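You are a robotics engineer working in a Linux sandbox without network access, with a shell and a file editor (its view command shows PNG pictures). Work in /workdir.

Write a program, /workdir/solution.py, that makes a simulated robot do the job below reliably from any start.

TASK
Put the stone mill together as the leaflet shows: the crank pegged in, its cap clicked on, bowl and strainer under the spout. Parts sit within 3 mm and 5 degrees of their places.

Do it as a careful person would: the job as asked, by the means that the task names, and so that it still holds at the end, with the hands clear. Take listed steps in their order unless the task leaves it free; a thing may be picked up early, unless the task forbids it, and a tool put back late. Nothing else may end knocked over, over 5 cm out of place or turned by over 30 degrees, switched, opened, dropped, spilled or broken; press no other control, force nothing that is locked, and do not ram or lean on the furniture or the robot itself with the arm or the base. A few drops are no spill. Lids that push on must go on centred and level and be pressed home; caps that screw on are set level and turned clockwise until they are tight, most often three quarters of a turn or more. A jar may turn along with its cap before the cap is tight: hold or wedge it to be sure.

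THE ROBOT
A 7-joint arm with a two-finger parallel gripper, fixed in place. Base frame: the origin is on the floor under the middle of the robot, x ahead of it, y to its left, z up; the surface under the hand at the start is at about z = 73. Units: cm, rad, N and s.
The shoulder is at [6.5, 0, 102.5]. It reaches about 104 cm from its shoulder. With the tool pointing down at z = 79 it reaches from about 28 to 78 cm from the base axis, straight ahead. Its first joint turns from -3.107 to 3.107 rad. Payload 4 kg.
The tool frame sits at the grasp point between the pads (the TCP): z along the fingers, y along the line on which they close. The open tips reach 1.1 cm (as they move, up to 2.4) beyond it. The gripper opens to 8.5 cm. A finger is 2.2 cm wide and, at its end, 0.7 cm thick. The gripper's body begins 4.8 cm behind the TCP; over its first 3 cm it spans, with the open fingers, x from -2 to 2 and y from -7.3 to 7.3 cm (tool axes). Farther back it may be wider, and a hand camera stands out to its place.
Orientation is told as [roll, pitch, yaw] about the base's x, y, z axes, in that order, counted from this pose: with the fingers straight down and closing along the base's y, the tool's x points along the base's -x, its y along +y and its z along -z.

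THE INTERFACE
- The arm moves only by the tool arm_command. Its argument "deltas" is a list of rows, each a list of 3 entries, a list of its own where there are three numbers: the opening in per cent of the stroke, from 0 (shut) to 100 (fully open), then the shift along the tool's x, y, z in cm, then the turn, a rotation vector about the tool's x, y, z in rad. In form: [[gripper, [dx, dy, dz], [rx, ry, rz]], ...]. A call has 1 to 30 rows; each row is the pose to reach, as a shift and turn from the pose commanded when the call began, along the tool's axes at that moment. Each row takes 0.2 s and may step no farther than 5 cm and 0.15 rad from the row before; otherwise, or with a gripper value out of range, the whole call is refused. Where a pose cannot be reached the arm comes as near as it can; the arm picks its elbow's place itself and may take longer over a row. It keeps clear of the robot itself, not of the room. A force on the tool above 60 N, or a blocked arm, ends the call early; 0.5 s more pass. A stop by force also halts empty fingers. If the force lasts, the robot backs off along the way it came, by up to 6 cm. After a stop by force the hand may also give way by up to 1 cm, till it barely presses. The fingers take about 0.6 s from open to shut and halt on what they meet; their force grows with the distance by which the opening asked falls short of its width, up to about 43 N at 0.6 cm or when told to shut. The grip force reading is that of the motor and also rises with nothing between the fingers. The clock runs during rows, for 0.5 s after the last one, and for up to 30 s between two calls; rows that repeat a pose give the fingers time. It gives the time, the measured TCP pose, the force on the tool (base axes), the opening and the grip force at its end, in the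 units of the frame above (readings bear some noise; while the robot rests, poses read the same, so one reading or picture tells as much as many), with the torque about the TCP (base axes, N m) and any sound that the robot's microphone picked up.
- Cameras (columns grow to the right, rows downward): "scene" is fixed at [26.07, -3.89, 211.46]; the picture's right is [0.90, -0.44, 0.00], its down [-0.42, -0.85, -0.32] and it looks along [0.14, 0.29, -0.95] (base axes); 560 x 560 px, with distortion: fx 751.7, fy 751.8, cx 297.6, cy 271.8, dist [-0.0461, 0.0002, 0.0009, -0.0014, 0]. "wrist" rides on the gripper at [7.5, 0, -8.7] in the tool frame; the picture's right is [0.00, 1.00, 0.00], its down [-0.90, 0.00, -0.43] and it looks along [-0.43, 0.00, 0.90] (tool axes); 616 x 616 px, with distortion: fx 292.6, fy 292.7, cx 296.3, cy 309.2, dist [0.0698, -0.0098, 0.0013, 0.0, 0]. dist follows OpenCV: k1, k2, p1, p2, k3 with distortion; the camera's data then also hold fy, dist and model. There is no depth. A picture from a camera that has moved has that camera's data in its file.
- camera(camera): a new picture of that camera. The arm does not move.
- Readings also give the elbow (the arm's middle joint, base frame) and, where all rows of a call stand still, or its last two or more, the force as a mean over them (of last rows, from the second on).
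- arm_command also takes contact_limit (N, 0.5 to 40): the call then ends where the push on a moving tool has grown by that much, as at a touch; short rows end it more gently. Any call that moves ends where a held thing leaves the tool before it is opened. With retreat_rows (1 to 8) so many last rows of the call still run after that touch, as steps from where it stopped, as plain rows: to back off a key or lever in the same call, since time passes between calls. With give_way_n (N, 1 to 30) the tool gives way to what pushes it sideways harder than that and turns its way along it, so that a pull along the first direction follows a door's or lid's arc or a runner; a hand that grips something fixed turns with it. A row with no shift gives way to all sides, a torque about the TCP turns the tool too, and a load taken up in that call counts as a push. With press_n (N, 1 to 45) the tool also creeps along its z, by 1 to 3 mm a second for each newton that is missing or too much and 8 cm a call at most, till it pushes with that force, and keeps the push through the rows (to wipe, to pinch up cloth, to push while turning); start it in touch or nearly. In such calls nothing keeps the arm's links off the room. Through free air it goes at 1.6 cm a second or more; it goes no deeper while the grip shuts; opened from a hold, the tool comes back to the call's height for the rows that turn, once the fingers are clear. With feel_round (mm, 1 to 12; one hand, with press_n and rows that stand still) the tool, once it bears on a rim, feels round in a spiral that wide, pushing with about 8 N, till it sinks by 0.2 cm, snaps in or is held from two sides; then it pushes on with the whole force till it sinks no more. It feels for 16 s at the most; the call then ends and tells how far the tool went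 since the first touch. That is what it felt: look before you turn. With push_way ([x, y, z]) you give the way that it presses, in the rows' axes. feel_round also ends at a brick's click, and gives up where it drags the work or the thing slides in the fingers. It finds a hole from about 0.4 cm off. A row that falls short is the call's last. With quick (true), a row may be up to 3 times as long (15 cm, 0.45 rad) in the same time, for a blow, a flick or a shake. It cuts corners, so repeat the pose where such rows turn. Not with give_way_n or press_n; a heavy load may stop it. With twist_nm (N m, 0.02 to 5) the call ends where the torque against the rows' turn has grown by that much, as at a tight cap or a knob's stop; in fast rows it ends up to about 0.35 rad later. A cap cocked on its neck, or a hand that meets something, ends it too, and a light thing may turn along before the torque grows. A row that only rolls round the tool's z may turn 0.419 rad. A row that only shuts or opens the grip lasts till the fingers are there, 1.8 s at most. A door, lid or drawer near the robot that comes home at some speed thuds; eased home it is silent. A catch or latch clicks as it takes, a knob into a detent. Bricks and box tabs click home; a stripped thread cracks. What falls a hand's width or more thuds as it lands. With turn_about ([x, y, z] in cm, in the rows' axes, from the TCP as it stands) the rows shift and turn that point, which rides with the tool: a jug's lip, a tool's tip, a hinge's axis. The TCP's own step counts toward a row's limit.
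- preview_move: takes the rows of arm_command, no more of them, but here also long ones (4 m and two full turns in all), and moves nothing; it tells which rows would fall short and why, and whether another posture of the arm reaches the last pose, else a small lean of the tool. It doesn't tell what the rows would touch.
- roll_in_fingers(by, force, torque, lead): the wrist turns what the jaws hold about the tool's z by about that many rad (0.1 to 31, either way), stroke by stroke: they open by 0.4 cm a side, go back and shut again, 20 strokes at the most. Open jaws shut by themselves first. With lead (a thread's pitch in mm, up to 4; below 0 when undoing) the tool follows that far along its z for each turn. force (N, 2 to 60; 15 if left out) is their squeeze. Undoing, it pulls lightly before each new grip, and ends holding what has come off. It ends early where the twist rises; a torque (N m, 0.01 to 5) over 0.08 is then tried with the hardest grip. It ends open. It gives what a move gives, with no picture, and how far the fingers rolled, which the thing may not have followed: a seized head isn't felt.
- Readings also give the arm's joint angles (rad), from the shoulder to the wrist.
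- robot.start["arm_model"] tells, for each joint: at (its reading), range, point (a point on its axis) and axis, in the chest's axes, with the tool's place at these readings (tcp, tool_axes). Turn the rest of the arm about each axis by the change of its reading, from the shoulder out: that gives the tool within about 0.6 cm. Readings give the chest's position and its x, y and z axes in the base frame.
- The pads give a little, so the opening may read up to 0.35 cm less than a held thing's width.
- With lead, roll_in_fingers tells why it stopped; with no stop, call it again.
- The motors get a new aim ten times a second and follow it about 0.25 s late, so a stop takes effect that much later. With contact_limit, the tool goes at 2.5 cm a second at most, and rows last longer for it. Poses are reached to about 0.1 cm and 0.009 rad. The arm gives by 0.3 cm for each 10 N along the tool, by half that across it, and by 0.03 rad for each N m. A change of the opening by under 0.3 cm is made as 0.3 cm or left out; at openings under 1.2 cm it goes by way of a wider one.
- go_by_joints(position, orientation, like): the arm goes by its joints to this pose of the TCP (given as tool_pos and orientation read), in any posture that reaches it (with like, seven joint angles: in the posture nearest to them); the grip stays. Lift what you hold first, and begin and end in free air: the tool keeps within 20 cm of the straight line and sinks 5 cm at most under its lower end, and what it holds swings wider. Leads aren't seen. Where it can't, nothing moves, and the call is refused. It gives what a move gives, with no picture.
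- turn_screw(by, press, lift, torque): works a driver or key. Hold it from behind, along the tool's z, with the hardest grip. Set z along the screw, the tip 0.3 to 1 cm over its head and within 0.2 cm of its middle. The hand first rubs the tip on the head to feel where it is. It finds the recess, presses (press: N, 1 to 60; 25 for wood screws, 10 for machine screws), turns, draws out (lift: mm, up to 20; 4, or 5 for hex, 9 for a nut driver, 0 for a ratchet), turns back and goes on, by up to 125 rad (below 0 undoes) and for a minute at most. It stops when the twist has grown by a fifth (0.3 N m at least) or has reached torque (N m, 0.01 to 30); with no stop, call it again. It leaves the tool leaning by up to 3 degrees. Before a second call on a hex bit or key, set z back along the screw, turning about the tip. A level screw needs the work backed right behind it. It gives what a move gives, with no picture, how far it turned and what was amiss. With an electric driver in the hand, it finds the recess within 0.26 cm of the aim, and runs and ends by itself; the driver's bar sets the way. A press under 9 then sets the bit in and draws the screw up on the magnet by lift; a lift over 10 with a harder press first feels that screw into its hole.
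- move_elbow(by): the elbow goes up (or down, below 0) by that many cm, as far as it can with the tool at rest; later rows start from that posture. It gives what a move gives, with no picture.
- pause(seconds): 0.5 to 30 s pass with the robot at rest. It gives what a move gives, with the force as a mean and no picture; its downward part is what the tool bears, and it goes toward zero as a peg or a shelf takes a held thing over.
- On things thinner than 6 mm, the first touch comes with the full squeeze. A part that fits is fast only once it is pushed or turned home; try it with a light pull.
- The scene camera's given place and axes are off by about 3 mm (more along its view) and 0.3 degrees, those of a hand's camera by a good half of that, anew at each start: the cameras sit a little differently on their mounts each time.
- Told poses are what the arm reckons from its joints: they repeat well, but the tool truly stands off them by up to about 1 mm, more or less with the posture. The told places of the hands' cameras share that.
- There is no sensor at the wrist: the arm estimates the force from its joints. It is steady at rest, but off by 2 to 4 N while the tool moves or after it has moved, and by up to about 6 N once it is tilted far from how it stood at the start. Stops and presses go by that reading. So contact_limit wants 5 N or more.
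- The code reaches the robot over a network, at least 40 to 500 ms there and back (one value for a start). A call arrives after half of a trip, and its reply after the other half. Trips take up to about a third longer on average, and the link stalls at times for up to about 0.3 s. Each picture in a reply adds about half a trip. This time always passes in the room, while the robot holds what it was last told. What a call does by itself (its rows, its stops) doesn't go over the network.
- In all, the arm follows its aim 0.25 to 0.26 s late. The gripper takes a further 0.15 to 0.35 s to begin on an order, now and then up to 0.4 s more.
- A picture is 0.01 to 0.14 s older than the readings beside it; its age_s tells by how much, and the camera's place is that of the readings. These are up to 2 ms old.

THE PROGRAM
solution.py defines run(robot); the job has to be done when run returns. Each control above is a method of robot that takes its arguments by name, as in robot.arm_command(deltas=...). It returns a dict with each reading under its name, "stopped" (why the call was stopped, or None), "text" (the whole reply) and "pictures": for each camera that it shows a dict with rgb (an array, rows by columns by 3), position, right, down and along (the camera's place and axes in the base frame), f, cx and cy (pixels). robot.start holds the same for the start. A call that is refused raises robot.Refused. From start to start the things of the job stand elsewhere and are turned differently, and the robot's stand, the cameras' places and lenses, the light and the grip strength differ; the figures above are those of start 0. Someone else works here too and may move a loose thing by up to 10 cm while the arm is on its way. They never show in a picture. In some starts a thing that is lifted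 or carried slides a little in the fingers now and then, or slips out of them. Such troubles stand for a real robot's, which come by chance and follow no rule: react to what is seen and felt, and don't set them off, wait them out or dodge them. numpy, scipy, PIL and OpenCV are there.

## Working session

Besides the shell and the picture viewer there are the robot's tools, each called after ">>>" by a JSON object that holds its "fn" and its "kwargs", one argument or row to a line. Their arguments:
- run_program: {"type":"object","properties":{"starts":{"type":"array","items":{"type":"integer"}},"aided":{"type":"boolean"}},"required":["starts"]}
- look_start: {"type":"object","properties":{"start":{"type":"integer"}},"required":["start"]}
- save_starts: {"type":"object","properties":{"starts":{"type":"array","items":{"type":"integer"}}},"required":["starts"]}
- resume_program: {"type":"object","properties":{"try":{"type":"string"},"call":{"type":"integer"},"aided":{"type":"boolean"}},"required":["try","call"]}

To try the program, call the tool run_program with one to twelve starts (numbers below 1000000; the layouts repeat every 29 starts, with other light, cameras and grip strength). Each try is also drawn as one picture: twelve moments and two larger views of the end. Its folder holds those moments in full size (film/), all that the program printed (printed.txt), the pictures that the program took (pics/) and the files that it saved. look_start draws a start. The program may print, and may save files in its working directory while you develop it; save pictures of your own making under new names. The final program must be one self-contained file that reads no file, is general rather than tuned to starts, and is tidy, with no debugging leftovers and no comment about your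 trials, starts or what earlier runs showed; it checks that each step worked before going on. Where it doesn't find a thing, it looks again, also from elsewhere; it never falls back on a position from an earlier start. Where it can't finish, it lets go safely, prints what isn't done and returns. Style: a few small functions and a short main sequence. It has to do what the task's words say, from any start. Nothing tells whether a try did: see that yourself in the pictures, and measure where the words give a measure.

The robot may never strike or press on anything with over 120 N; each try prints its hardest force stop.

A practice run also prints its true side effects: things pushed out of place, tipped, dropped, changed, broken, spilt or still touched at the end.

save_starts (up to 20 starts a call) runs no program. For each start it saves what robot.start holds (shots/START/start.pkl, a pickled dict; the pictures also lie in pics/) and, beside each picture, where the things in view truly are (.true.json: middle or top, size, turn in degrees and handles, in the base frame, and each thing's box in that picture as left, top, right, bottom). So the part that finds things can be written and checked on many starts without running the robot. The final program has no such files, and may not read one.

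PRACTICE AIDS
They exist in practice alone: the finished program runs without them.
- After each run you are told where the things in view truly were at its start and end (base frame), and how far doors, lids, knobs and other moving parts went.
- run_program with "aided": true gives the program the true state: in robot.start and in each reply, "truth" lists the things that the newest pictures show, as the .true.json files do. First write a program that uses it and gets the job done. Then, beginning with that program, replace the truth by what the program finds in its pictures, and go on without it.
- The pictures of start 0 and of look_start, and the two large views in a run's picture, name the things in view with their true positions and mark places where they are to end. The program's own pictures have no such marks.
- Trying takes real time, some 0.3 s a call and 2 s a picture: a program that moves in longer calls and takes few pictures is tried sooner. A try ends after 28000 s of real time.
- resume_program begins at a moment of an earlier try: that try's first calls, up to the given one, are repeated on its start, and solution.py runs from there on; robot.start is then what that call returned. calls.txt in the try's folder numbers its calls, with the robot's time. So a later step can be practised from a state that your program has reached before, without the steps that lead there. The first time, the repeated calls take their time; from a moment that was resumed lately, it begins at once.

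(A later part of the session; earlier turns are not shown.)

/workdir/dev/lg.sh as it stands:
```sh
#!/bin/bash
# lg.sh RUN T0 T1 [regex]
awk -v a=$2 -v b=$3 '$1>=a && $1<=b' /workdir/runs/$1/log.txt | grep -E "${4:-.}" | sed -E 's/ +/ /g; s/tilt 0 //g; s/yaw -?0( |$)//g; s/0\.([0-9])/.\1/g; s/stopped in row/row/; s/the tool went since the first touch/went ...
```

>>> {"fn": "run_program", "kwargs": {
  "starts": [44,47,49,50,51,52,53,54],
  "aided": true
}}

```text
start 44: the program ran to its end; ended at 170 s after 59 calls; force stops 0; side effects: sm bush on the floor; picture: runs/026_start44/film.png
truly, at the start (base frame, cm): mill bed middle [48.8, 37.9, 78.9], turned -51.0 degrees; bronze bush middle [16.8, 35.4, 74.1], turned 137.0 degrees; pivot pin middle [21.7, 42.8, 75.6], turned -49.0 degrees; upper millstone middle [36.7, 64.7, 75.7], turned 168.0 degrees; crank arm middle [35.2, 24.7, 74.0], turned -176.0 degrees; locking peg middle [27.8, 45.4, 75.1], turned -46.0 degrees; crank spindle middle [27.2, 36.4, 77.7], turned -49.0 degrees; crank grip middle [40.6, 12.9, 75.5], turned 121.0 degrees; bean hopper middle [5.6, 47.3, 75.6], turned 165.0 degrees; soy milk bowl middle [72.2, 17.4, 75.1], turned -65.0 degrees; strainer middle [61.1, 8.0, 74.4], turned -48.0 degrees; spindle cap middle [31.4, 52.8, 73.7], turned 57.0 degrees; red cake box lid flap middle [9.5, 50.7, 73.1], turned to -0.0 degrees (shut 90.0, open 0.0); red cake box right lid wing middle [-3.3, 53.2, 73.1], turned to 0.0 degrees (shut 90.0, open 0.0); red cake box lid middle [4.0, 58.6, 73.1], turned to -0.0 degrees (shut 90.0, open 0.0); peg block middle [26.3, 37.5, 74.2], turned -49.0 degrees
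truly, at the end (base frame, cm): mill bed middle [48.8, 37.9, 78.9], turned -51.0 degrees; bronze bush middle [6.3, 26.7, 1.0], turned -78.0 degrees; pivot pin middle [21.7, 42.8, 75.6], turned -49.0 degrees; upper millstone middle [36.7, 64.7, 75.7], turned 168.0 degrees; crank arm middle [35.2, 24.7, 74.0], turned -176.0 degrees; locking peg middle [27.8, 45.4, 75.1], turned -46.0 degrees; crank spindle middle [27.2, 36.4, 77.7], turned -49.0 degrees; crank grip middle [40.6, 12.9, 75.5], turned 121.0 degrees; bean hopper middle [5.6, 47.3, 75.6], turned 165.0 degrees; soy milk bowl middle [72.2, 17.4, 75.1], turned -65.0 degrees; strainer middle [61.1, 8.0, 74.4], turned -48.0 degrees; spindle cap middle [31.4, 52.8, 73.7], turned 57.0 degrees; yellow mooncake middle [22.6, 76.8, 74.9], turned 6.0 degrees; red cake box left lid wing middle [11.7, 63.6, 73.1], turned to 0.0 degrees (shut 90.0, open 0.0); peg block middle [26.3, 37.5, 74.2], turned -49.0 degrees; pink mooncake middle [17.1, 82.3, 74.9], turned -11.0 degrees
truly, parts that move: red cake box lid flap turns from 90 (shut) to 0 (open) degrees: -0 at the start, -0 to -0 on the way, -0 at the end; red cake box right lid wing turns from 90 (shut) to 0 (open) degrees: 0 at the start, 0 to 0 on the way, 0 at the end; red cake box lid turns from 90 (shut) to 0 (open) degrees: -0 at the start, -0 to -0 on the way, -0 at the end; red cake box left lid wing turns from 90 (shut) to 0 (open) degrees: 0 at the start, 0 to 0 on the way, 0 at the end
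66 bush: it slipped out of the fingers
169 Stopped, as the bush was not found again. Not done: bush, pin, stone, crank, peg, spindle, grip, cap, hopper, bowl, strainer.

start 47: the program ran to its end; ended at 613 s after 349 calls; force stops 5, the hardest at 74 N; side effects: none; picture: runs/026_start47/film.png
truly, at the start (base frame, cm): mill bed middle [43.3, 50.8, 78.9], turned -56.0 degrees; bronze bush middle [25.2, 45.8, 74.1], turned -151.0 degrees; pivot pin middle [11.2, 51.5, 75.6], turned -45.0 degrees; upper millstone middle [26.6, 70.2, 75.7], turned -62.0 degrees; crank arm middle [38.0, 31.0, 74.0], turned 160.0 degrees; locking peg middle [11.2, 45.6, 75.1], turned -32.0 degrees; crank spindle middle [17.1, 45.5, 77.7], turned -45.0 degrees; crank grip middle [57.5, 27.3, 75.5], turned -44.0 degrees; bean hopper middle [13.8, 37.5, 75.3], turned -108.0 degrees; soy milk bowl middle [68.1, 32.7, 75.1], turned 108.0 degrees; strainer middle [49.4, 15.6, 74.4], turned 80.0 degrees; spindle cap middle [27.1, 33.2, 73.7], turned 150.0 degrees; peg block middle [16.1, 46.5, 74.2], turned -45.0 degrees
truly, at the end (base frame, cm): mill bed middle [38.2, 49.5, 78.9], turned -53.0 degrees; upper millstone middle [35.0, 53.9, 87.5], turned -53.0 degrees; crank arm middle [38.0, 31.0, 74.0], turned 160.0 degrees; locking peg middle [11.2, 45.6, 75.1], turned -32.0 degrees; crank spindle middle [17.2, 45.5, 77.7], turned -46.0 degrees; crank grip middle [57.5, 27.3, 75.5], turned -44.0 degrees; bean hopper middle [13.8, 37.5, 75.3], turned -108.0 degrees; soy milk bowl middle [68.1, 32.7, 75.1], turned 108.0 degrees; strainer middle [49.4, 15.6, 74.4], turned 80.0 degrees; spindle cap middle [27.1, 33.2, 73.7], turned 150.0 degrees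; peg block middle [16.3, 46.5, 74.2], turned -45.0 degrees; red cake box lid flap middle [9.9, 61.2, 73.1], turned to 0.0 degrees (shut 90.0, open 0.0); red cake box lid middle [3.1, 68.1, 73.1], turned to 0.0 degrees (shut 90.0, open 0.0); red cake box right lid wing middle [-3.1, 61.4, 73.1], turned to 0.0 degrees (shut 90.0, open 0.0); red cake box left lid wing middle [9.7, 74.3, 73.1], turned to 0.0 degrees (shut 90.0, open 0.0)
truly, parts that move: red cake box lid flap turns from 90 (shut) to 0 (open) degrees: 0 at the start, 0 to 0 on the way, 0 at the end; red cake box lid turns from 90 (shut) to 0 (open) degrees: 0 at the start, 0 to 0 on the way, 0 at the end; red cake box left lid wing turns from 90 (shut) to 0 (open) degrees: 0 at the start, 0 to 0 on the way, 0 at the end; red cake box right lid wing turns from 90 (shut) to 0 (open) degrees: 0 at the start, 0 to 0 on the way, 0 at the end; red cake box left back ear turns from 90 (shut) to 0 (open) degrees: 0 at the start, 0 to 0 on the way, 0 at the end
57 bush: the fingers met something
90 bush: the fingers met something
123 bush: the fingers met something
155 bush: the fingers met something
186 bush: the fingers met something
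350 crank: the fingers cannot get at it
379 crank: the fingers cannot get at it
406 crank: the fingers cannot get at it
432 crank: the fingers cannot get at it
459 crank: the fingers cannot get at it
483 crank: the fingers cannot get at it
508 crank: the fingers cannot get at it
533 crank: the fingers cannot get at it
558 crank: the fingers cannot get at it
584 crank: the fingers cannot get at it
613 Stopped, as the crank could not be put in its place. Not done: crank, peg, spindle, grip, cap, hopper, bowl, strainer.

start 49: the program ran to its end; ended at 1007 s after 333 calls; force stops 0; side effects: none; picture: runs/026_start49/film.png
truly, at the start (base frame, cm): mill bed middle [44.1, 41.2, 78.9], turned -45.0 degrees; bronze bush middle [48.4, 53.9, 74.1], turned 159.0 degrees; pivot pin middle [14.7, 47.9, 75.6], turned -45.0 degrees; upper millstone middle [31.7, 63.2, 75.7], turned 175.0 degrees; crank arm middle [10.4, 44.4, 74.0], turned -45.0 degrees; locking peg middle [6.5, 41.4, 75.1], turned -66.0 degrees; crank spindle middle [20.6, 42.0, 77.7], turned -45.0 degrees; crank grip middle [15.6, 37.2, 75.5], turned -170.0 degrees; bean hopper middle [29.1, 35.2, 75.3], turned 179.0 degrees; soy milk bowl middle [64.0, 10.0, 75.1], turned -98.0 degrees; strainer middle [34.7, 21.6, 74.4], turned -171.0 degrees; spindle cap middle [49.6, 11.4, 73.7], turned -35.0 degrees; peg block middle [19.7, 43.0, 74.2], turned -45.0 degrees; red cake box lid flap middle [13.4, 57.7, 73.1], turned to 0.0 degrees (shut 90.0, open 0.0)
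truly, at the end (base frame, cm): mill bed middle [44.1, 41.2, 78.9], turned -45.0 degrees; bronze bush middle [40.2, 45.1, 84.5], turned 154.0 degrees; pivot pin middle [39.7, 48.8, 85.3], turned -58.0 degrees; upper millstone middle [31.7, 63.2, 75.7], turned 175.0 degrees; crank arm middle [10.4, 44.4, 74.0], turned -45.0 degrees; locking peg middle [6.5, 41.4, 75.1], turned -66.0 degrees; crank spindle middle [20.7, 41.9, 77.7], turned -46.0 degrees; crank grip middle [15.6, 37.2, 75.5], turned -170.0 degrees; bean hopper middle [29.1, 35.2, 75.3], turned 179.0 degrees; soy milk bowl middle [64.0, 10.0, 75.1], turned -98.0 degrees; strainer middle [34.7, 21.6, 74.4], turned -171.0 degrees; spindle cap middle [49.6, 11.4, 73.7], turned -35.0 degrees; peg block middle [19.8, 42.9, 74.2], turned -45.0 degrees
truly, parts that move: red cake box lid flap turns from 90 (shut) to 0 (open) degrees: 0 at the start, 0 to 0 on the way, 0 at the end; red cake box left lid wing turns from 90 (shut) to 0 (open) degrees: 0 at the start, 0 to 0 on the way, 0 at the end; red cake box right lid wing turns from 90 (shut) to 0 (open) degrees: 0 at the start, 0 to 0 on the way, 0 at the end; red cake box lid turns from 90 (shut) to 0 (open) degrees: 0 at the start, 0 to 0 on the way, 0 at the end
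192 pin: it is not in its place
283 pin: it is not where it was
376 pin: it is not where it was
465 pin: it is not where it was
606 pin: it is not where it was
741 pin: it is not where it was
832 pin: it is not where it was
916 pin: it is not where it was
1007 Stopped, as dev time limit. Not done: pin, stone, crank, peg, spindle, grip, cap, hopper, bowl, strainer.

start 50: the program ran to its end; ended at 948 s after 416 calls; force stops 0; side effects: none; picture: runs/026_start50/film.png
truly, at the start (base frame, cm): mill bed middle [55.5, 42.3, 78.9], turned -68.0 degrees; bronze bush middle [36.9, 32.3, 74.1], turned 119.0 degrees; pivot pin middle [23.4, 46.2, 75.6], turned -41.0 degrees; upper millstone middle [42.7, 67.8, 75.7], turned -53.0 degrees; crank arm middle [33.2, 28.7, 74.0], turned -45.0 degrees; locking peg middle [38.4, 18.2, 75.1], turned 39.0 degrees; crank spindle middle [29.8, 40.7, 77.7], turned -41.0 degrees; crank grip middle [40.8, 24.1, 75.5], turned -53.0 degrees; bean hopper middle [17.3, 52.7, 75.6], turned -144.0 degrees; soy milk bowl middle [77.3, 15.9, 75.1], turned 63.0 degrees; strainer middle [49.4, 15.6, 74.4], turned 116.0 degrees; spindle cap middle [43.0, 29.2, 73.7], turned 179.0 degrees; peg block middle [28.7, 41.7, 74.2], turned -41.0 degrees; red cake box lid flap middle [17.2, 54.9, 73.1], turned to -0.0 degrees (shut 90.0, open 0.0); red cake box right lid wing middle [4.3, 55.9, 73.2], turned to 0.0 degrees (shut 90.0, open 0.0); red cake box lid middle [10.9, 62.1, 73.2], turned to 0.0 degrees (shut 90.0, open 0.0)
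truly, at the end (base frame, cm): mill bed middle [55.8, 42.9, 78.9], turned -70.0 degrees; bronze bush middle [53.8, 48.1, 84.5], turned 106.0 degrees; pivot pin middle [63.8, 8.6, 73.5], turned -22.0 degrees; upper millstone middle [42.7, 67.8, 75.7], turned -53.0 degrees; crank arm middle [33.2, 28.7, 74.0], turned -45.0 degrees; locking peg middle [38.4, 18.2, 75.1], turned 39.0 degrees; crank spindle middle [29.8, 40.7, 77.7], turned -41.0 degrees; crank grip middle [40.8, 24.1, 75.5], turned -53.0 degrees; bean hopper middle [17.3, 52.7, 75.6], turned -144.0 degrees; soy milk bowl middle [77.3, 15.9, 75.1], turned 63.0 degrees; strainer middle [49.4, 15.6, 74.4], turned 116.0 degrees; spindle cap middle [43.0, 29.2, 73.7], turned 179.0 degrees; peg block middle [28.7, 41.6, 74.2], turned -41.0 degrees; red cake box lid flap middle [17.2, 54.9, 73.1], turned to -0.0 degrees (shut 90.0, open 0.0); red cake box left lid wing middle [17.9, 67.9, 73.2], turned to 0.0 degrees (shut 90.0, open 0.0); mill leaflet middle [78.9, 57.5, 86.3], turned -43.0 degrees
truly, parts that move: red cake box lid flap turns from 90 (shut) to 0 (open) degrees: -0 at the start, -0 to -0 on the way, -0 at the end; red cake box right lid wing turns from 90 (shut) to 0 (open) degrees: 0 at the start, 0 to 0 on the way, 0 at the end; red cake box lid turns from 90 (shut) to 0 (open) degrees: 0 at the start, 0 to 0 on the way, 0 at the end; red cake box left lid wing turns from 90 (shut) to 0 (open) degrees: 0 at the start, 0 to 0 on the way, 0 at the end
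196 pin: it does not go in
324 pin: the fingers cannot get at it
402 pin: it is not where it was
471 pin: it is not where it was
544 pin: it is not where it was
616 pin: it is not where it was
688 pin: it is not where it was
758 pin: it is not where it was
828 pin: it is not where it was
897 pin: it is not where it was
948 Stopped, as the pin could not be put in its place. Not done: pin, stone, crank, peg, spindle, grip, cap, hopper, bowl, strainer.

start 51: the program ran to its end; ended at 1002 s after 322 calls; force stops 0; side effects: none; picture: runs/026_start51/film.png
truly, at the start (base frame, cm): mill bed middle [55.5, 44.7, 78.9], turned -43.0 degrees; bronze bush middle [44.6, 63.6, 74.1], turned -28.0 degrees; pivot pin middle [26.7, 44.3, 75.6], turned -71.0 degrees; upper millstone middle [34.9, 57.7, 75.7], turned 47.0 degrees; crank arm middle [42.7, 28.1, 74.0], turned -67.0 degrees; locking peg middle [28.9, 50.8, 75.1], turned 176.0 degrees; crank spindle middle [29.4, 36.3, 77.7], turned -71.0 degrees; crank grip middle [43.0, 17.3, 75.5], turned 1.0 degrees; bean hopper middle [14.9, 45.8, 75.3], turned 159.0 degrees; soy milk bowl middle [76.7, 18.7, 75.1], turned -131.0 degrees; strainer middle [57.7, 15.8, 74.4], turned -40.0 degrees; spindle cap middle [53.0, 25.0, 73.7], turned 56.0 degrees; peg block middle [28.9, 37.6, 74.2], turned -71.0 degrees
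truly, at the end (base frame, cm): mill bed middle [55.5, 44.7, 78.9], turned -43.0 degrees; bronze bush middle [51.5, 48.5, 84.5], turned -57.0 degrees; pivot pin middle [51.5, 48.5, 85.6], turned -108.0 degrees; upper millstone middle [34.9, 57.7, 75.7], turned 47.0 degrees; crank arm middle [42.7, 28.1, 74.0], turned -67.0 degrees; locking peg middle [28.9, 50.8, 75.1], turned 176.0 degrees; crank spindle middle [29.4, 36.3, 77.7], turned -71.0 degrees; crank grip middle [43.0, 17.3, 75.5], turned 1.0 degrees; bean hopper middle [14.9, 45.8, 75.3], turned 159.0 degrees; strainer middle [57.7, 15.8, 74.4], turned -40.0 degrees; spindle cap middle [53.0, 25.0, 73.7], turned 56.0 degrees; red cake box lid flap middle [20.5, 57.7, 73.1], turned to 0.0 degrees (shut 90.0, open 0.0); peg block middle [28.9, 37.6, 74.2], turned -71.0 degrees; red cake box left lid wing middle [20.3, 70.7, 73.1], turned to 0.0 degrees (shut 90.0, open 0.0); red cake box lid middle [13.7, 64.5, 73.1], turned to 0.0 degrees (shut 90.0, open 0.0); yellow mooncake middle [26.1, 80.3, 74.9], turned 6.0 degrees
truly, parts that move: red cake box lid flap turns from 90 (shut) to 0 (open) degrees: 0 at the start, 0 to 0 on the way, 0 at the end; red cake box right lid wing turns from 90 (shut) to 0 (open) degrees: 0 at the start, 0 to 0 on the way, 0 at the end; red cake box lid turns from 90 (shut) to 0 (open) degrees: 0 at the start, 0 to 0 on the way, 0 at the end; red cake box left lid wing turns from 90 (shut) to 0 (open) degrees: 0 at the start, 0 to 0 on the way, 0 at the end
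125 pin: it is not in its place
198 pin: the fingers cannot get at it
326 pin: the fingers cannot get at it
415 pin: it is not where it was
495 pin: the fingers cannot get at it
672 pin: the fingers did not close on it
752 pin: the fingers cannot get at it
833 pin: the fingers cannot get at it
914 pin: it is not where it was
1002 Stopped, as dev time limit. Not done: pin, stone, crank, peg, spindle, grip, cap, hopper, bowl, strainer.

start 52: the program ran to its end; ended at 635 s after 314 calls; force stops 0; side effects: none; picture: runs/026_start52/film.png
truly, at the start (base frame, cm): mill bed middle [49.5, 43.5, 78.9], turned -48.0 degrees; bronze bush middle [27.1, 58.2, 74.1], turned 90.0 degrees; pivot pin middle [15.6, 46.4, 75.6], turned -44.0 degrees; upper millstone middle [33.3, 66.9, 75.7], turned -169.0 degrees; crank arm middle [16.5, 36.0, 74.0], turned -49.0 degrees; locking peg middle [32.7, 32.8, 75.1], turned 59.0 degrees; crank spindle middle [21.6, 40.6, 77.7], turned -44.0 degrees; crank grip middle [21.5, 64.2, 75.5], turned -126.0 degrees; bean hopper middle [25.2, 37.1, 76.5], turned -44.0 degrees; soy milk bowl middle [65.5, 20.2, 75.1], turned 149.0 degrees; strainer middle [50.2, 14.8, 74.4], turned -134.0 degrees; spindle cap middle [31.0, 55.4, 73.7], turned -46.0 degrees
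truly, at the end (base frame, cm): mill bed middle [49.5, 43.5, 78.9], turned -48.0 degrees; upper millstone middle [45.7, 47.7, 87.5], turned -48.0 degrees; crank arm middle [41.3, 52.7, 87.9], turned -48.0 degrees; locking peg middle [43.4, 50.3, 89.4], turned 53.0 degrees; crank grip middle [39.2, 54.9, 91.8], turned -154.0 degrees; bean hopper middle [47.6, 45.6, 91.3], turned -56.0 degrees; soy milk bowl middle [55.5, 36.7, 76.6], turned -161.0 degrees; strainer middle [56.5, 35.5, 78.2], turned -48.0 degrees; spindle cap middle [39.1, 55.0, 95.2], turned -97.0 degrees; peg block middle [20.7, 41.5, 74.2], turned -44.0 degrees; red cake box lid flap middle [13.4, 57.7, 73.1], turned to 0.0 degrees (shut 90.0, open 0.0); mill leaflet middle [73.7, 55.9, 86.3], turned -43.0 degrees
truly, parts that move: red cake box lid flap turns from 90 (shut) to 0 (open) degrees: 0 at the start, 0 to 0 on the way, 0 at the end; red cake box left lid wing turns from 90 (shut) to 0 (open) degrees: 0 at the start, 0 to 0 on the way, 0 at the end; red cake box lid turns from 90 (shut) to 0 (open) degrees: 0 at the start, 0 to 0 on the way, 0 at the end; red cake box right lid wing turns from 90 (shut) to 0 (open) degrees: 0 at the start, 0 to 0 on the way, 0 at the end
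635 The mill is put together.

start 53: the program ran to its end; ended at 592 s after 318 calls; force stops 0; side effects: none; picture: runs/026_start53/film.png
truly, at the start (base frame, cm): mill bed middle [50.3, 41.5, 78.9], turned 55.0 degrees; bronze bush middle [38.2, 25.8, 74.1], turned -1.0 degrees; pivot pin middle [18.2, 44.4, 75.6], turned -45.0 degrees; upper millstone middle [37.4, 63.5, 75.7], turned 66.0 degrees; crank arm middle [21.1, 32.4, 74.0], turned 128.0 degrees; locking peg middle [27.1, 47.6, 75.1], turned 105.0 degrees; crank spindle middle [24.2, 38.5, 77.7], turned -45.0 degrees; crank grip middle [31.7, 24.5, 75.5], turned 88.0 degrees; bean hopper middle [20.3, 60.3, 75.6], turned -125.0 degrees; soy milk bowl middle [78.3, 21.4, 75.1], turned -12.0 degrees; strainer middle [65.1, 10.3, 74.4], turned 92.0 degrees; spindle cap middle [53.7, 22.6, 73.7], turned 83.0 degrees; peg block middle [23.2, 39.5, 74.2], turned -45.0 degrees
truly, at the end (base frame, cm): mill bed middle [50.3, 41.5, 78.9], turned 55.0 degrees; upper millstone middle [47.2, 36.9, 87.5], turned 56.0 degrees; crank arm middle [43.5, 31.2, 87.9], turned 57.0 degrees; locking peg middle [45.3, 34.0, 89.4], turned 75.0 degrees; crank grip middle [41.9, 28.6, 91.8], turned 70.0 degrees; bean hopper middle [48.7, 39.1, 91.3], turned -154.0 degrees; soy milk bowl middle [55.6, 48.9, 76.6], turned -22.0 degrees; strainer middle [56.5, 50.1, 78.2], turned 55.0 degrees; spindle cap middle [41.9, 28.6, 95.2], turned 156.0 degrees; peg block middle [23.4, 39.4, 74.2], turned -45.0 degrees; red cake box lid flap middle [16.9, 57.1, 73.2], turned to -0.1 degrees (shut 90.0, open 0.0); red cake box right lid wing middle [4.1, 54.8, 73.2], turned to -0.0 degrees (shut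 90.0, open 0.0); mill leaflet middle [68.2, 63.2, 86.3], turned -46.0 degrees
truly, parts that move: red cake box lid flap turns from 90 (shut) to 0 (open) degrees: -0 at the start, -0.1 to -0 on the way, -0.1 at the end; red cake box right lid wing turns from 90 (shut) to 0 (open) degrees: 0 at the start, 0 to 0 on the way, -0 at the end; red cake box lid turns from 90 (shut) to 0 (open) degrees: 0 at the start, 0 to 0 on the way, 0 at the end; red cake box left lid wing turns from 90 (shut) to 0 (open) degrees: 0 at the start, 0 to 0 on the way, 0 at the end
163 stone: it slipped out of the fingers
592 The mill is put together.

start 54: the program ran to its end; ended at 515 s after 283 calls; force stops 0; side effects: none; picture: runs/026_start54/film.png
truly, at the start (base frame, cm): mill bed middle [51.9, 37.6, 78.9], turned -49.0 degrees; bronze bush middle [50.9, 17.9, 74.1], turned -133.0 degrees; pivot pin middle [27.6, 40.5, 75.6], turned -45.0 degrees; upper millstone middle [36.3, 57.8, 75.7], turned 45.0 degrees; crank arm middle [25.2, 28.6, 74.0], turned -49.0 degrees; locking peg middle [43.7, 26.5, 75.1], turned 178.0 degrees; crank spindle middle [33.5, 34.6, 77.7], turned -45.0 degrees; crank grip middle [17.9, 35.6, 75.5], turned 124.0 degrees; bean hopper middle [34.1, 16.6, 75.3], turned 40.0 degrees; soy milk bowl middle [75.2, 22.3, 75.1], turned 139.0 degrees; strainer middle [65.0, 11.7, 74.4], turned 85.0 degrees; spindle cap middle [47.6, 10.6, 73.7], turned -107.0 degrees; peg block middle [32.5, 35.6, 74.2], turned -45.0 degrees; mill leaflet middle [74.8, 54.9, 86.3], turned -43.0 degrees; red cake box lid flap middle [20.5, 50.6, 73.1], turned to 0.0 degrees (shut 90.0, open 0.0)
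truly, at the end (base frame, cm): mill bed middle [51.9, 37.6, 78.9], turned -49.0 degrees; upper millstone middle [48.4, 41.8, 87.5], turned -50.0 degrees; crank arm middle [44.1, 47.0, 87.9], turned -51.0 degrees; locking peg middle [46.1, 44.5, 89.4], turned -166.0 degrees; crank grip middle [42.2, 49.4, 91.8], turned 118.0 degrees; bean hopper middle [50.2, 39.8, 91.3], turned 49.0 degrees; soy milk bowl middle [58.1, 30.8, 76.6], turned 161.0 degrees; strainer middle [59.1, 29.6, 78.2], turned -49.0 degrees; spindle cap middle [42.1, 49.5, 95.2], turned -74.0 degrees; peg block middle [32.7, 35.5, 74.2], turned -45.0 degrees; red cake box lid flap middle [20.5, 50.6, 73.1], turned to 0.0 degrees (shut 90.0, open 0.0); red cake box lid middle [13.7, 57.5, 73.1], turned to 0.0 degrees (shut 90.0, open 0.0); red cake box left lid wing middle [20.3, 63.7, 73.1], turned to 0.0 degrees (shut 90.0, open 0.0); red cake box right lid wing middle [7.5, 50.8, 73.1], turned to 0.0 degrees (shut 90.0, open 0.0)
truly, parts that move: red cake box lid flap turns from 90 (shut) to 0 (open) degrees: 0 at the start, 0 to 0 on the way, 0 at the end; red cake box right lid wing turns from 90 (shut) to 0 (open) degrees: 0 at the start, 0 to 0 on the way, 0 at the end; red cake box lid turns from 90 (shut) to 0 (open) degrees: 0 at the start, 0 to 0 on the way, 0 at the end; red cake box left lid wing turns from 90 (shut) to 0 (open) degrees: 0 at the start, 0 to 0 on the way, 0 at the end
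515 The mill is put together.
```

```bash
cd /workdir; for r in 44; do W=220 dev/lg.sh 026_start$r 0 100; done; grep -n "" runs/026_start44/trace.txt | sed -n 12,26p | cut -c1-260; echo; W=220 dev/lg.sh 026_start47 0 95;  W=220 dev/lg.sh 026_start47 186 352
```

```text
 28 plan bush .01 lean 0 target None q [ 1.15 .29 -.01 1.57 .01 .85 -.01]
 55 hover bush (16.75 35.26 72.99 yaw 71.2 tilt .2) .82 moved .07 err [-.05 -.14 -.01] tilt 0
 62 took bush w 2.00 short -.02
 66 ! ['row 6: the held thing left the tool'] F [ .9 -.2 -.5] z 84.9 w .00
 66 ## bush: it slipped out of the fingers
 68 ! ['heard: thud, thud'] F [-.1 .1 -.4] z 84.9 w 1.40
 82 detect bush (8.29 45.98 78.62 yaw 42.1 tilt 9.5) .16 err [ 1.17 18.54 77.61] tilt 90
 82 in_place bush .02 misfit [-.49 .03 0. ] err [38.9 15.35 82.96] tilt 90 bed s.74 err [-.13 -.16 -.04] 
12:11 60.7 [16.76 35.24 76.85] F [-0.6  0.1  0.9] T [ 0.08  0.08 -0.06] w 2.00  q [ 1.25  0.62 -0.03  2.11  0.03  0.41 -0.06]
13:12 62.0 [16.76 35.22 76.85] F [-0.4 -0.1  0.5] T [ 0.04  0.09 -0.06] w 2.00  q [ 1.25  0.62 -0.03  2.11  0.03  0.41 -0.06]
14:13 64.0 [16.78 35.28 79.37] F [-0.5 -1.1 -1.1] T [ 0.18  0.01 -0.18] w 2.00  q [ 1.24  0.56 -0.03  2.1   0.03  0.49 -0.06]
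15:14 65.9 [22.02 38.14 84.88] F [ 0.9 -0.2 -0.5] T [-0.04  0.14 -0.08] w 0.00 ['stopped in row 6: the held thing left the tool'] q [ 1.16  0.51 -0.02  1.9   0.01  0.74 -0.04]
16:15 67.5 [22.04 38.14 84.89] F [-0.1  0.1 -0.4] T [-0.06  0.02 -0.07] w 1.40 ['heard: thud, thud'] q [ 1.16  0.51 -0.02  1.9   0.01  0.73 -0.04]
17:16 69.2 [22.02 38.15 89.96] F [-0.3  0.5 -1.4] T [-0.12  0.05 -0.13] w 1.40  q [ 1.15  0.42 -0.02  1.84  0.01  0.89 -0.04]
18:17 71.4 [22.02 38.15 89.93] F [-0.3  0.6 -1.3] T [-0.14  0.07 -0.13] w 8.53  q [ 1.15  0.42 -0.02  1.84  0.01  0.89 -0.04]
19:18 75.3 [27.65 19.16 98.87] F [-0.7  0.6 -0.1] T [-0.01  0.08 -0.06] w 8.53  q [ 0.85 -0.27  0.09  2.38  0.08  0.6  -0.1 ]
20:19 78.5 [27.2  28.98 98.9 ] F [-0.3  1.7  0.5] T [-0.11 -0.1  -0.13] w 8.53  q [ 0.97 -0.08  0.04  2.24 -0.    0.54  0.  ]
21:20 81.7 [17.76 26.49 98.81] F [ 0.2 -0.2  0.6] T [0.1  0.16 0.12] w 8.53  q [ 1.11 -0.26 -0.04  2.38 -0.01  0.59  0.01]
22:21 87.3 [ 22.86  28.4  105.89] F [-0.4 -0.9 -0.7] T [ 0.05 -0.15 -0.01] w 8.53  q [ 1.04 -0.24  0.01  2.12  0.    0.83 -0.  ]
23:22 89.8 [ 19.32  30.24 105.9 ] F [ 0.5 -1.5  0.4] T [0.37 0.07 0.08] w 8.53  q [ 1.09 -0.24 -0.05  2.12 -0.01  0.83  0.01]
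24:23 94.2 [ 35.98  13.9  105.82] F [-0.3  1.8  0.7] T [-0.27  0.15 -0.17] w 8.53  q [ 0.76 -0.26  0.24  2.12  0.13  0.83 -0.14]
25:24 98.9 [ 48.82  34.71 106.01] F [-0.7  1.  -0.5] T [-0.13 -0.19 -0.2 ] w 8.53  q [ 0.86  0.29  0.24  1.57 -0.12  0.86  0.09]
26:25 103.5 [ 28.33  50.37 105.8 ] F [ 0.8 -1.1 -0.7] T [ 0.35 -0.03  0.04] w 8.53  q [ 1.18  0.28  0.03  1.58 -0.    0.84  0.  ]

 27 plan bush .02 lean 0 target None q [ .99 .28 -.06 1.58 .02 .85 -.01]
 53 hover bush (25.33 45.84 72.92 yaw 85.6 tilt .6) .88 moved .14 err [ .13 .05 -.08] tilt 0
 55 ! ['row 3: the force on the tool passed its limit at 70 N (the readings are from after the stop)'] F [-8.5 -3.8 -1.8] z 8.5 w 5.90
 56 ! ['row 2: contact'] F [ 5.2 -.1 1.7] z 81.4 w 4.68
 57 ## bush: the fingers met something
 71 detect bush (25.42 45.82 72.96 yaw -.0 tilt .5) .92 err [ .22 .01 -.04] tilt 0
 71 in_place bush .02 misfit [-.19 .19 0. ] err [15.04 9.5 1.17] bed s.01 err [ 5.32 1.25 -.03] yaw -3
 83 reviewed; to do ['bush', 'pin', 'stone'] set()
 83 plan bush .03 lean 0 target None q [ 1.01 .24 -.07 1.88 .03 .58 -.03]
 86 hover bush (25.33 45.82 72.92 yaw 81.3 tilt .3) .94 moved .11 err [ .13 .02 -.08] tilt 0
 88 ! ['row 3: the force on the tool passed its limit at 71 N (the readings are from after the stop)'] F [-4.3 -2.8 .6] z 81.0 w 3.74
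 89 ! ['row 3: contact'] F [-2. -.7 .5] z 81.0 w 3.64
 90 ## bush: the fingers met something
 186 ! ['row 4: contact'] F [-2.8 -1. 1.1] z 8.6 w 3.64
 186 ## bush: the fingers met something
 200 detect bush (25.44 45.83 72.97 yaw .0 tilt .5) .88 err [ .24 .02 -.03] tilt 0
 200 in_place bush .02 misfit [-.43 .19 0. ] err [15.04 9.48 9.93] bed s.01 err [ 5.32 1.25 -.03] yaw -3
 210 reviewed; to do ['bush', 'pin', 'stone'] set()
 210 plan bush .02 lean 0 target None q [ 1.05 .24 -.01 1.88 -0. .58 .01]
 214 hover bush (25.33 45.83 72.94 yaw 8.5 tilt .2) .91 moved .12 err [ .12 .03 -.06] tilt 0
 219 took bush w 1.94 short .07
 233 detect bed (35.12 53.84 73.02 yaw -52.7 tilt .2) .90 err [ .24 -.03 .04] 
 241 held bush s.75 slid [0. 0. 0.] [0. 0. 0.] misfit [3.22 .4 .05] err [ .11 -.07 -.13] tilt 7
 241 mill bed s.02 err [ 5.32 1.25 -.03] yaw -3 | bed s.90 err [ .24 -.03 .04] | bed s.88 err [.24 .03 .07] | bed s.88 err [.24 .04 .06] 
 243 held bush s.76 slid [-.02 -.01 .03] [ 0. -.4 0. ] misfit [1.91 .01 0. ] err [ .08 -.09 -.15] tilt 4
 243 mill bed s.86 err [.21 .05 .07] 
 249 held bush s.77 slid [ .01 -.01 .01] [0. .3 0. ] misfit [-.14 .11 0. ] err [ .12 -.07 -.19] tilt 4
 249 pushed bush True left -.13 F [-4.1 -1.3 3. ]
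 255 in_place bush .86 misfit [-.27 .15 0. ] err [ .13 -.14 -.19] bed s.94 err [.22 .02 .09] 
 255 plan pin .02 lean 0 target None q [ 1.06 .78 -.02 1.09 .02 1.22 .07]
 260 hover pin (11.30 51.49 73.29 yaw 8.4 tilt .2) .62 moved .13 err [ .1 -.02 -.11] tilt 0
 266 took pin w 1.01 short -.02
 271 held pin s.36 slid [-.07 -0. -.07] [-.1 .3 0. ] misfit [4.29 .18 .01] err [ .1 -.07 -.03] tilt 0
 271 mill bed s.90 err [.23 .04 .07] | bed s.90 err [.23 .04 .07] | bush s.82 err [.18 0. .05] tilt 0
 274 held pin s.55 slid [-0. -0. .04] [ 0. .1 -0. ] misfit [2.65 .02 0. ] err [ .08 -.09 -.1 ] tilt 0
 274 mill bed s.87 err [.24 .04 .06] | bush s.90 err [ .19 -.01 .05] tilt 0
 280 ! ['row 10: contact'] F [-1.2 1.1 -.6] z 9.2 w 1.01
 282 held pin s.35 slid [-.02 -0. -.02] [ 0. -.4 0. ] misfit [-.13 .01 .01] err [ .1 -.08 -.08] tilt 1
 282 pushed pin True left -.15 F [-3.2 -2.7 8.2]
 288 in_place pin .31 misfit [.13 .17 0. ] err [.17 .19 .2 ] bed s.94 err [.22 .03 .09] | bush s.98 err [.11 .04 .07] tilt 0
 288 plan stone 6.54 lean 20 target [-3.14 -5.11 -0. ] q [ 1.05 .83 -.05 .98 .04 1.34 .1 ]
 293 hover stone (26.80 7.17 73.01 yaw -62.7 tilt .2) .96 moved .19 err [ .19 -.03 .01] yaw -1
 302 plan stone 5.92 lean 5 target [-2.13 -2.11 -0. ] q [ 1.36 1.03 .07 1.09 .09 .69 -.39]
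 304 hover stone (23.90 65.24 73.02 yaw -58.7 tilt .1) .95 moved .67 err [ .1 -.05 .02] 
 312 plan stone 1.09 lean 0 target None q [ 1.32 1.16 .04 .74 0. 1.18 -.45]
 315 hover stone (21.81 63.00 73.02 yaw -59.7 tilt .1) .98 moved .22 err [ .21 -.09 .02] 
 322 took stone w 7.16 short .23
 330 held stone s.94 slid [-.03 -.01 -.01] [ .8 -.2 -.4] misfit [5.16 .09 .01] err [ .11 -.04 .01] 
 330 mill bed s.87 err [ .26 -.04 .07] | bed s.86 err [ .26 -.04 .07] 
 332 held stone s.95 slid [ 0. -0. 0.] [ .2 0. -0. ] misfit [3.56 .06 .01] err [.18 0. .02] 
 332 mill bed s.85 err [ .24 -.02 .08] 
 340 held stone s.89 slid [-.01 0. 0. ] [-0. -.1 -0. ] misfit [.01 .12 0. ] err [ .11 -.01 .08] yaw -1
 340 pushed stone True left .01 F [ .3 2.7 -4.2]
 345 steered [-0. .04 0. ] true [.06 .09] y0 pin t0 bed s.81 err [ .24 -.02 .1 ] | stone s.89 err [ .12 -.01 .08] yaw -1 | bed s.81 err [ .23 -.02 .08] | stone s.86 err [.1 .01 .07] 
 350 in_place stone .87 misfit [-.05 .05 .01] err [ .13 -.08 .03] bed s.87 err [ .24 -.02 .09] 
 350 ## crank: the fingers cannot get at it
```

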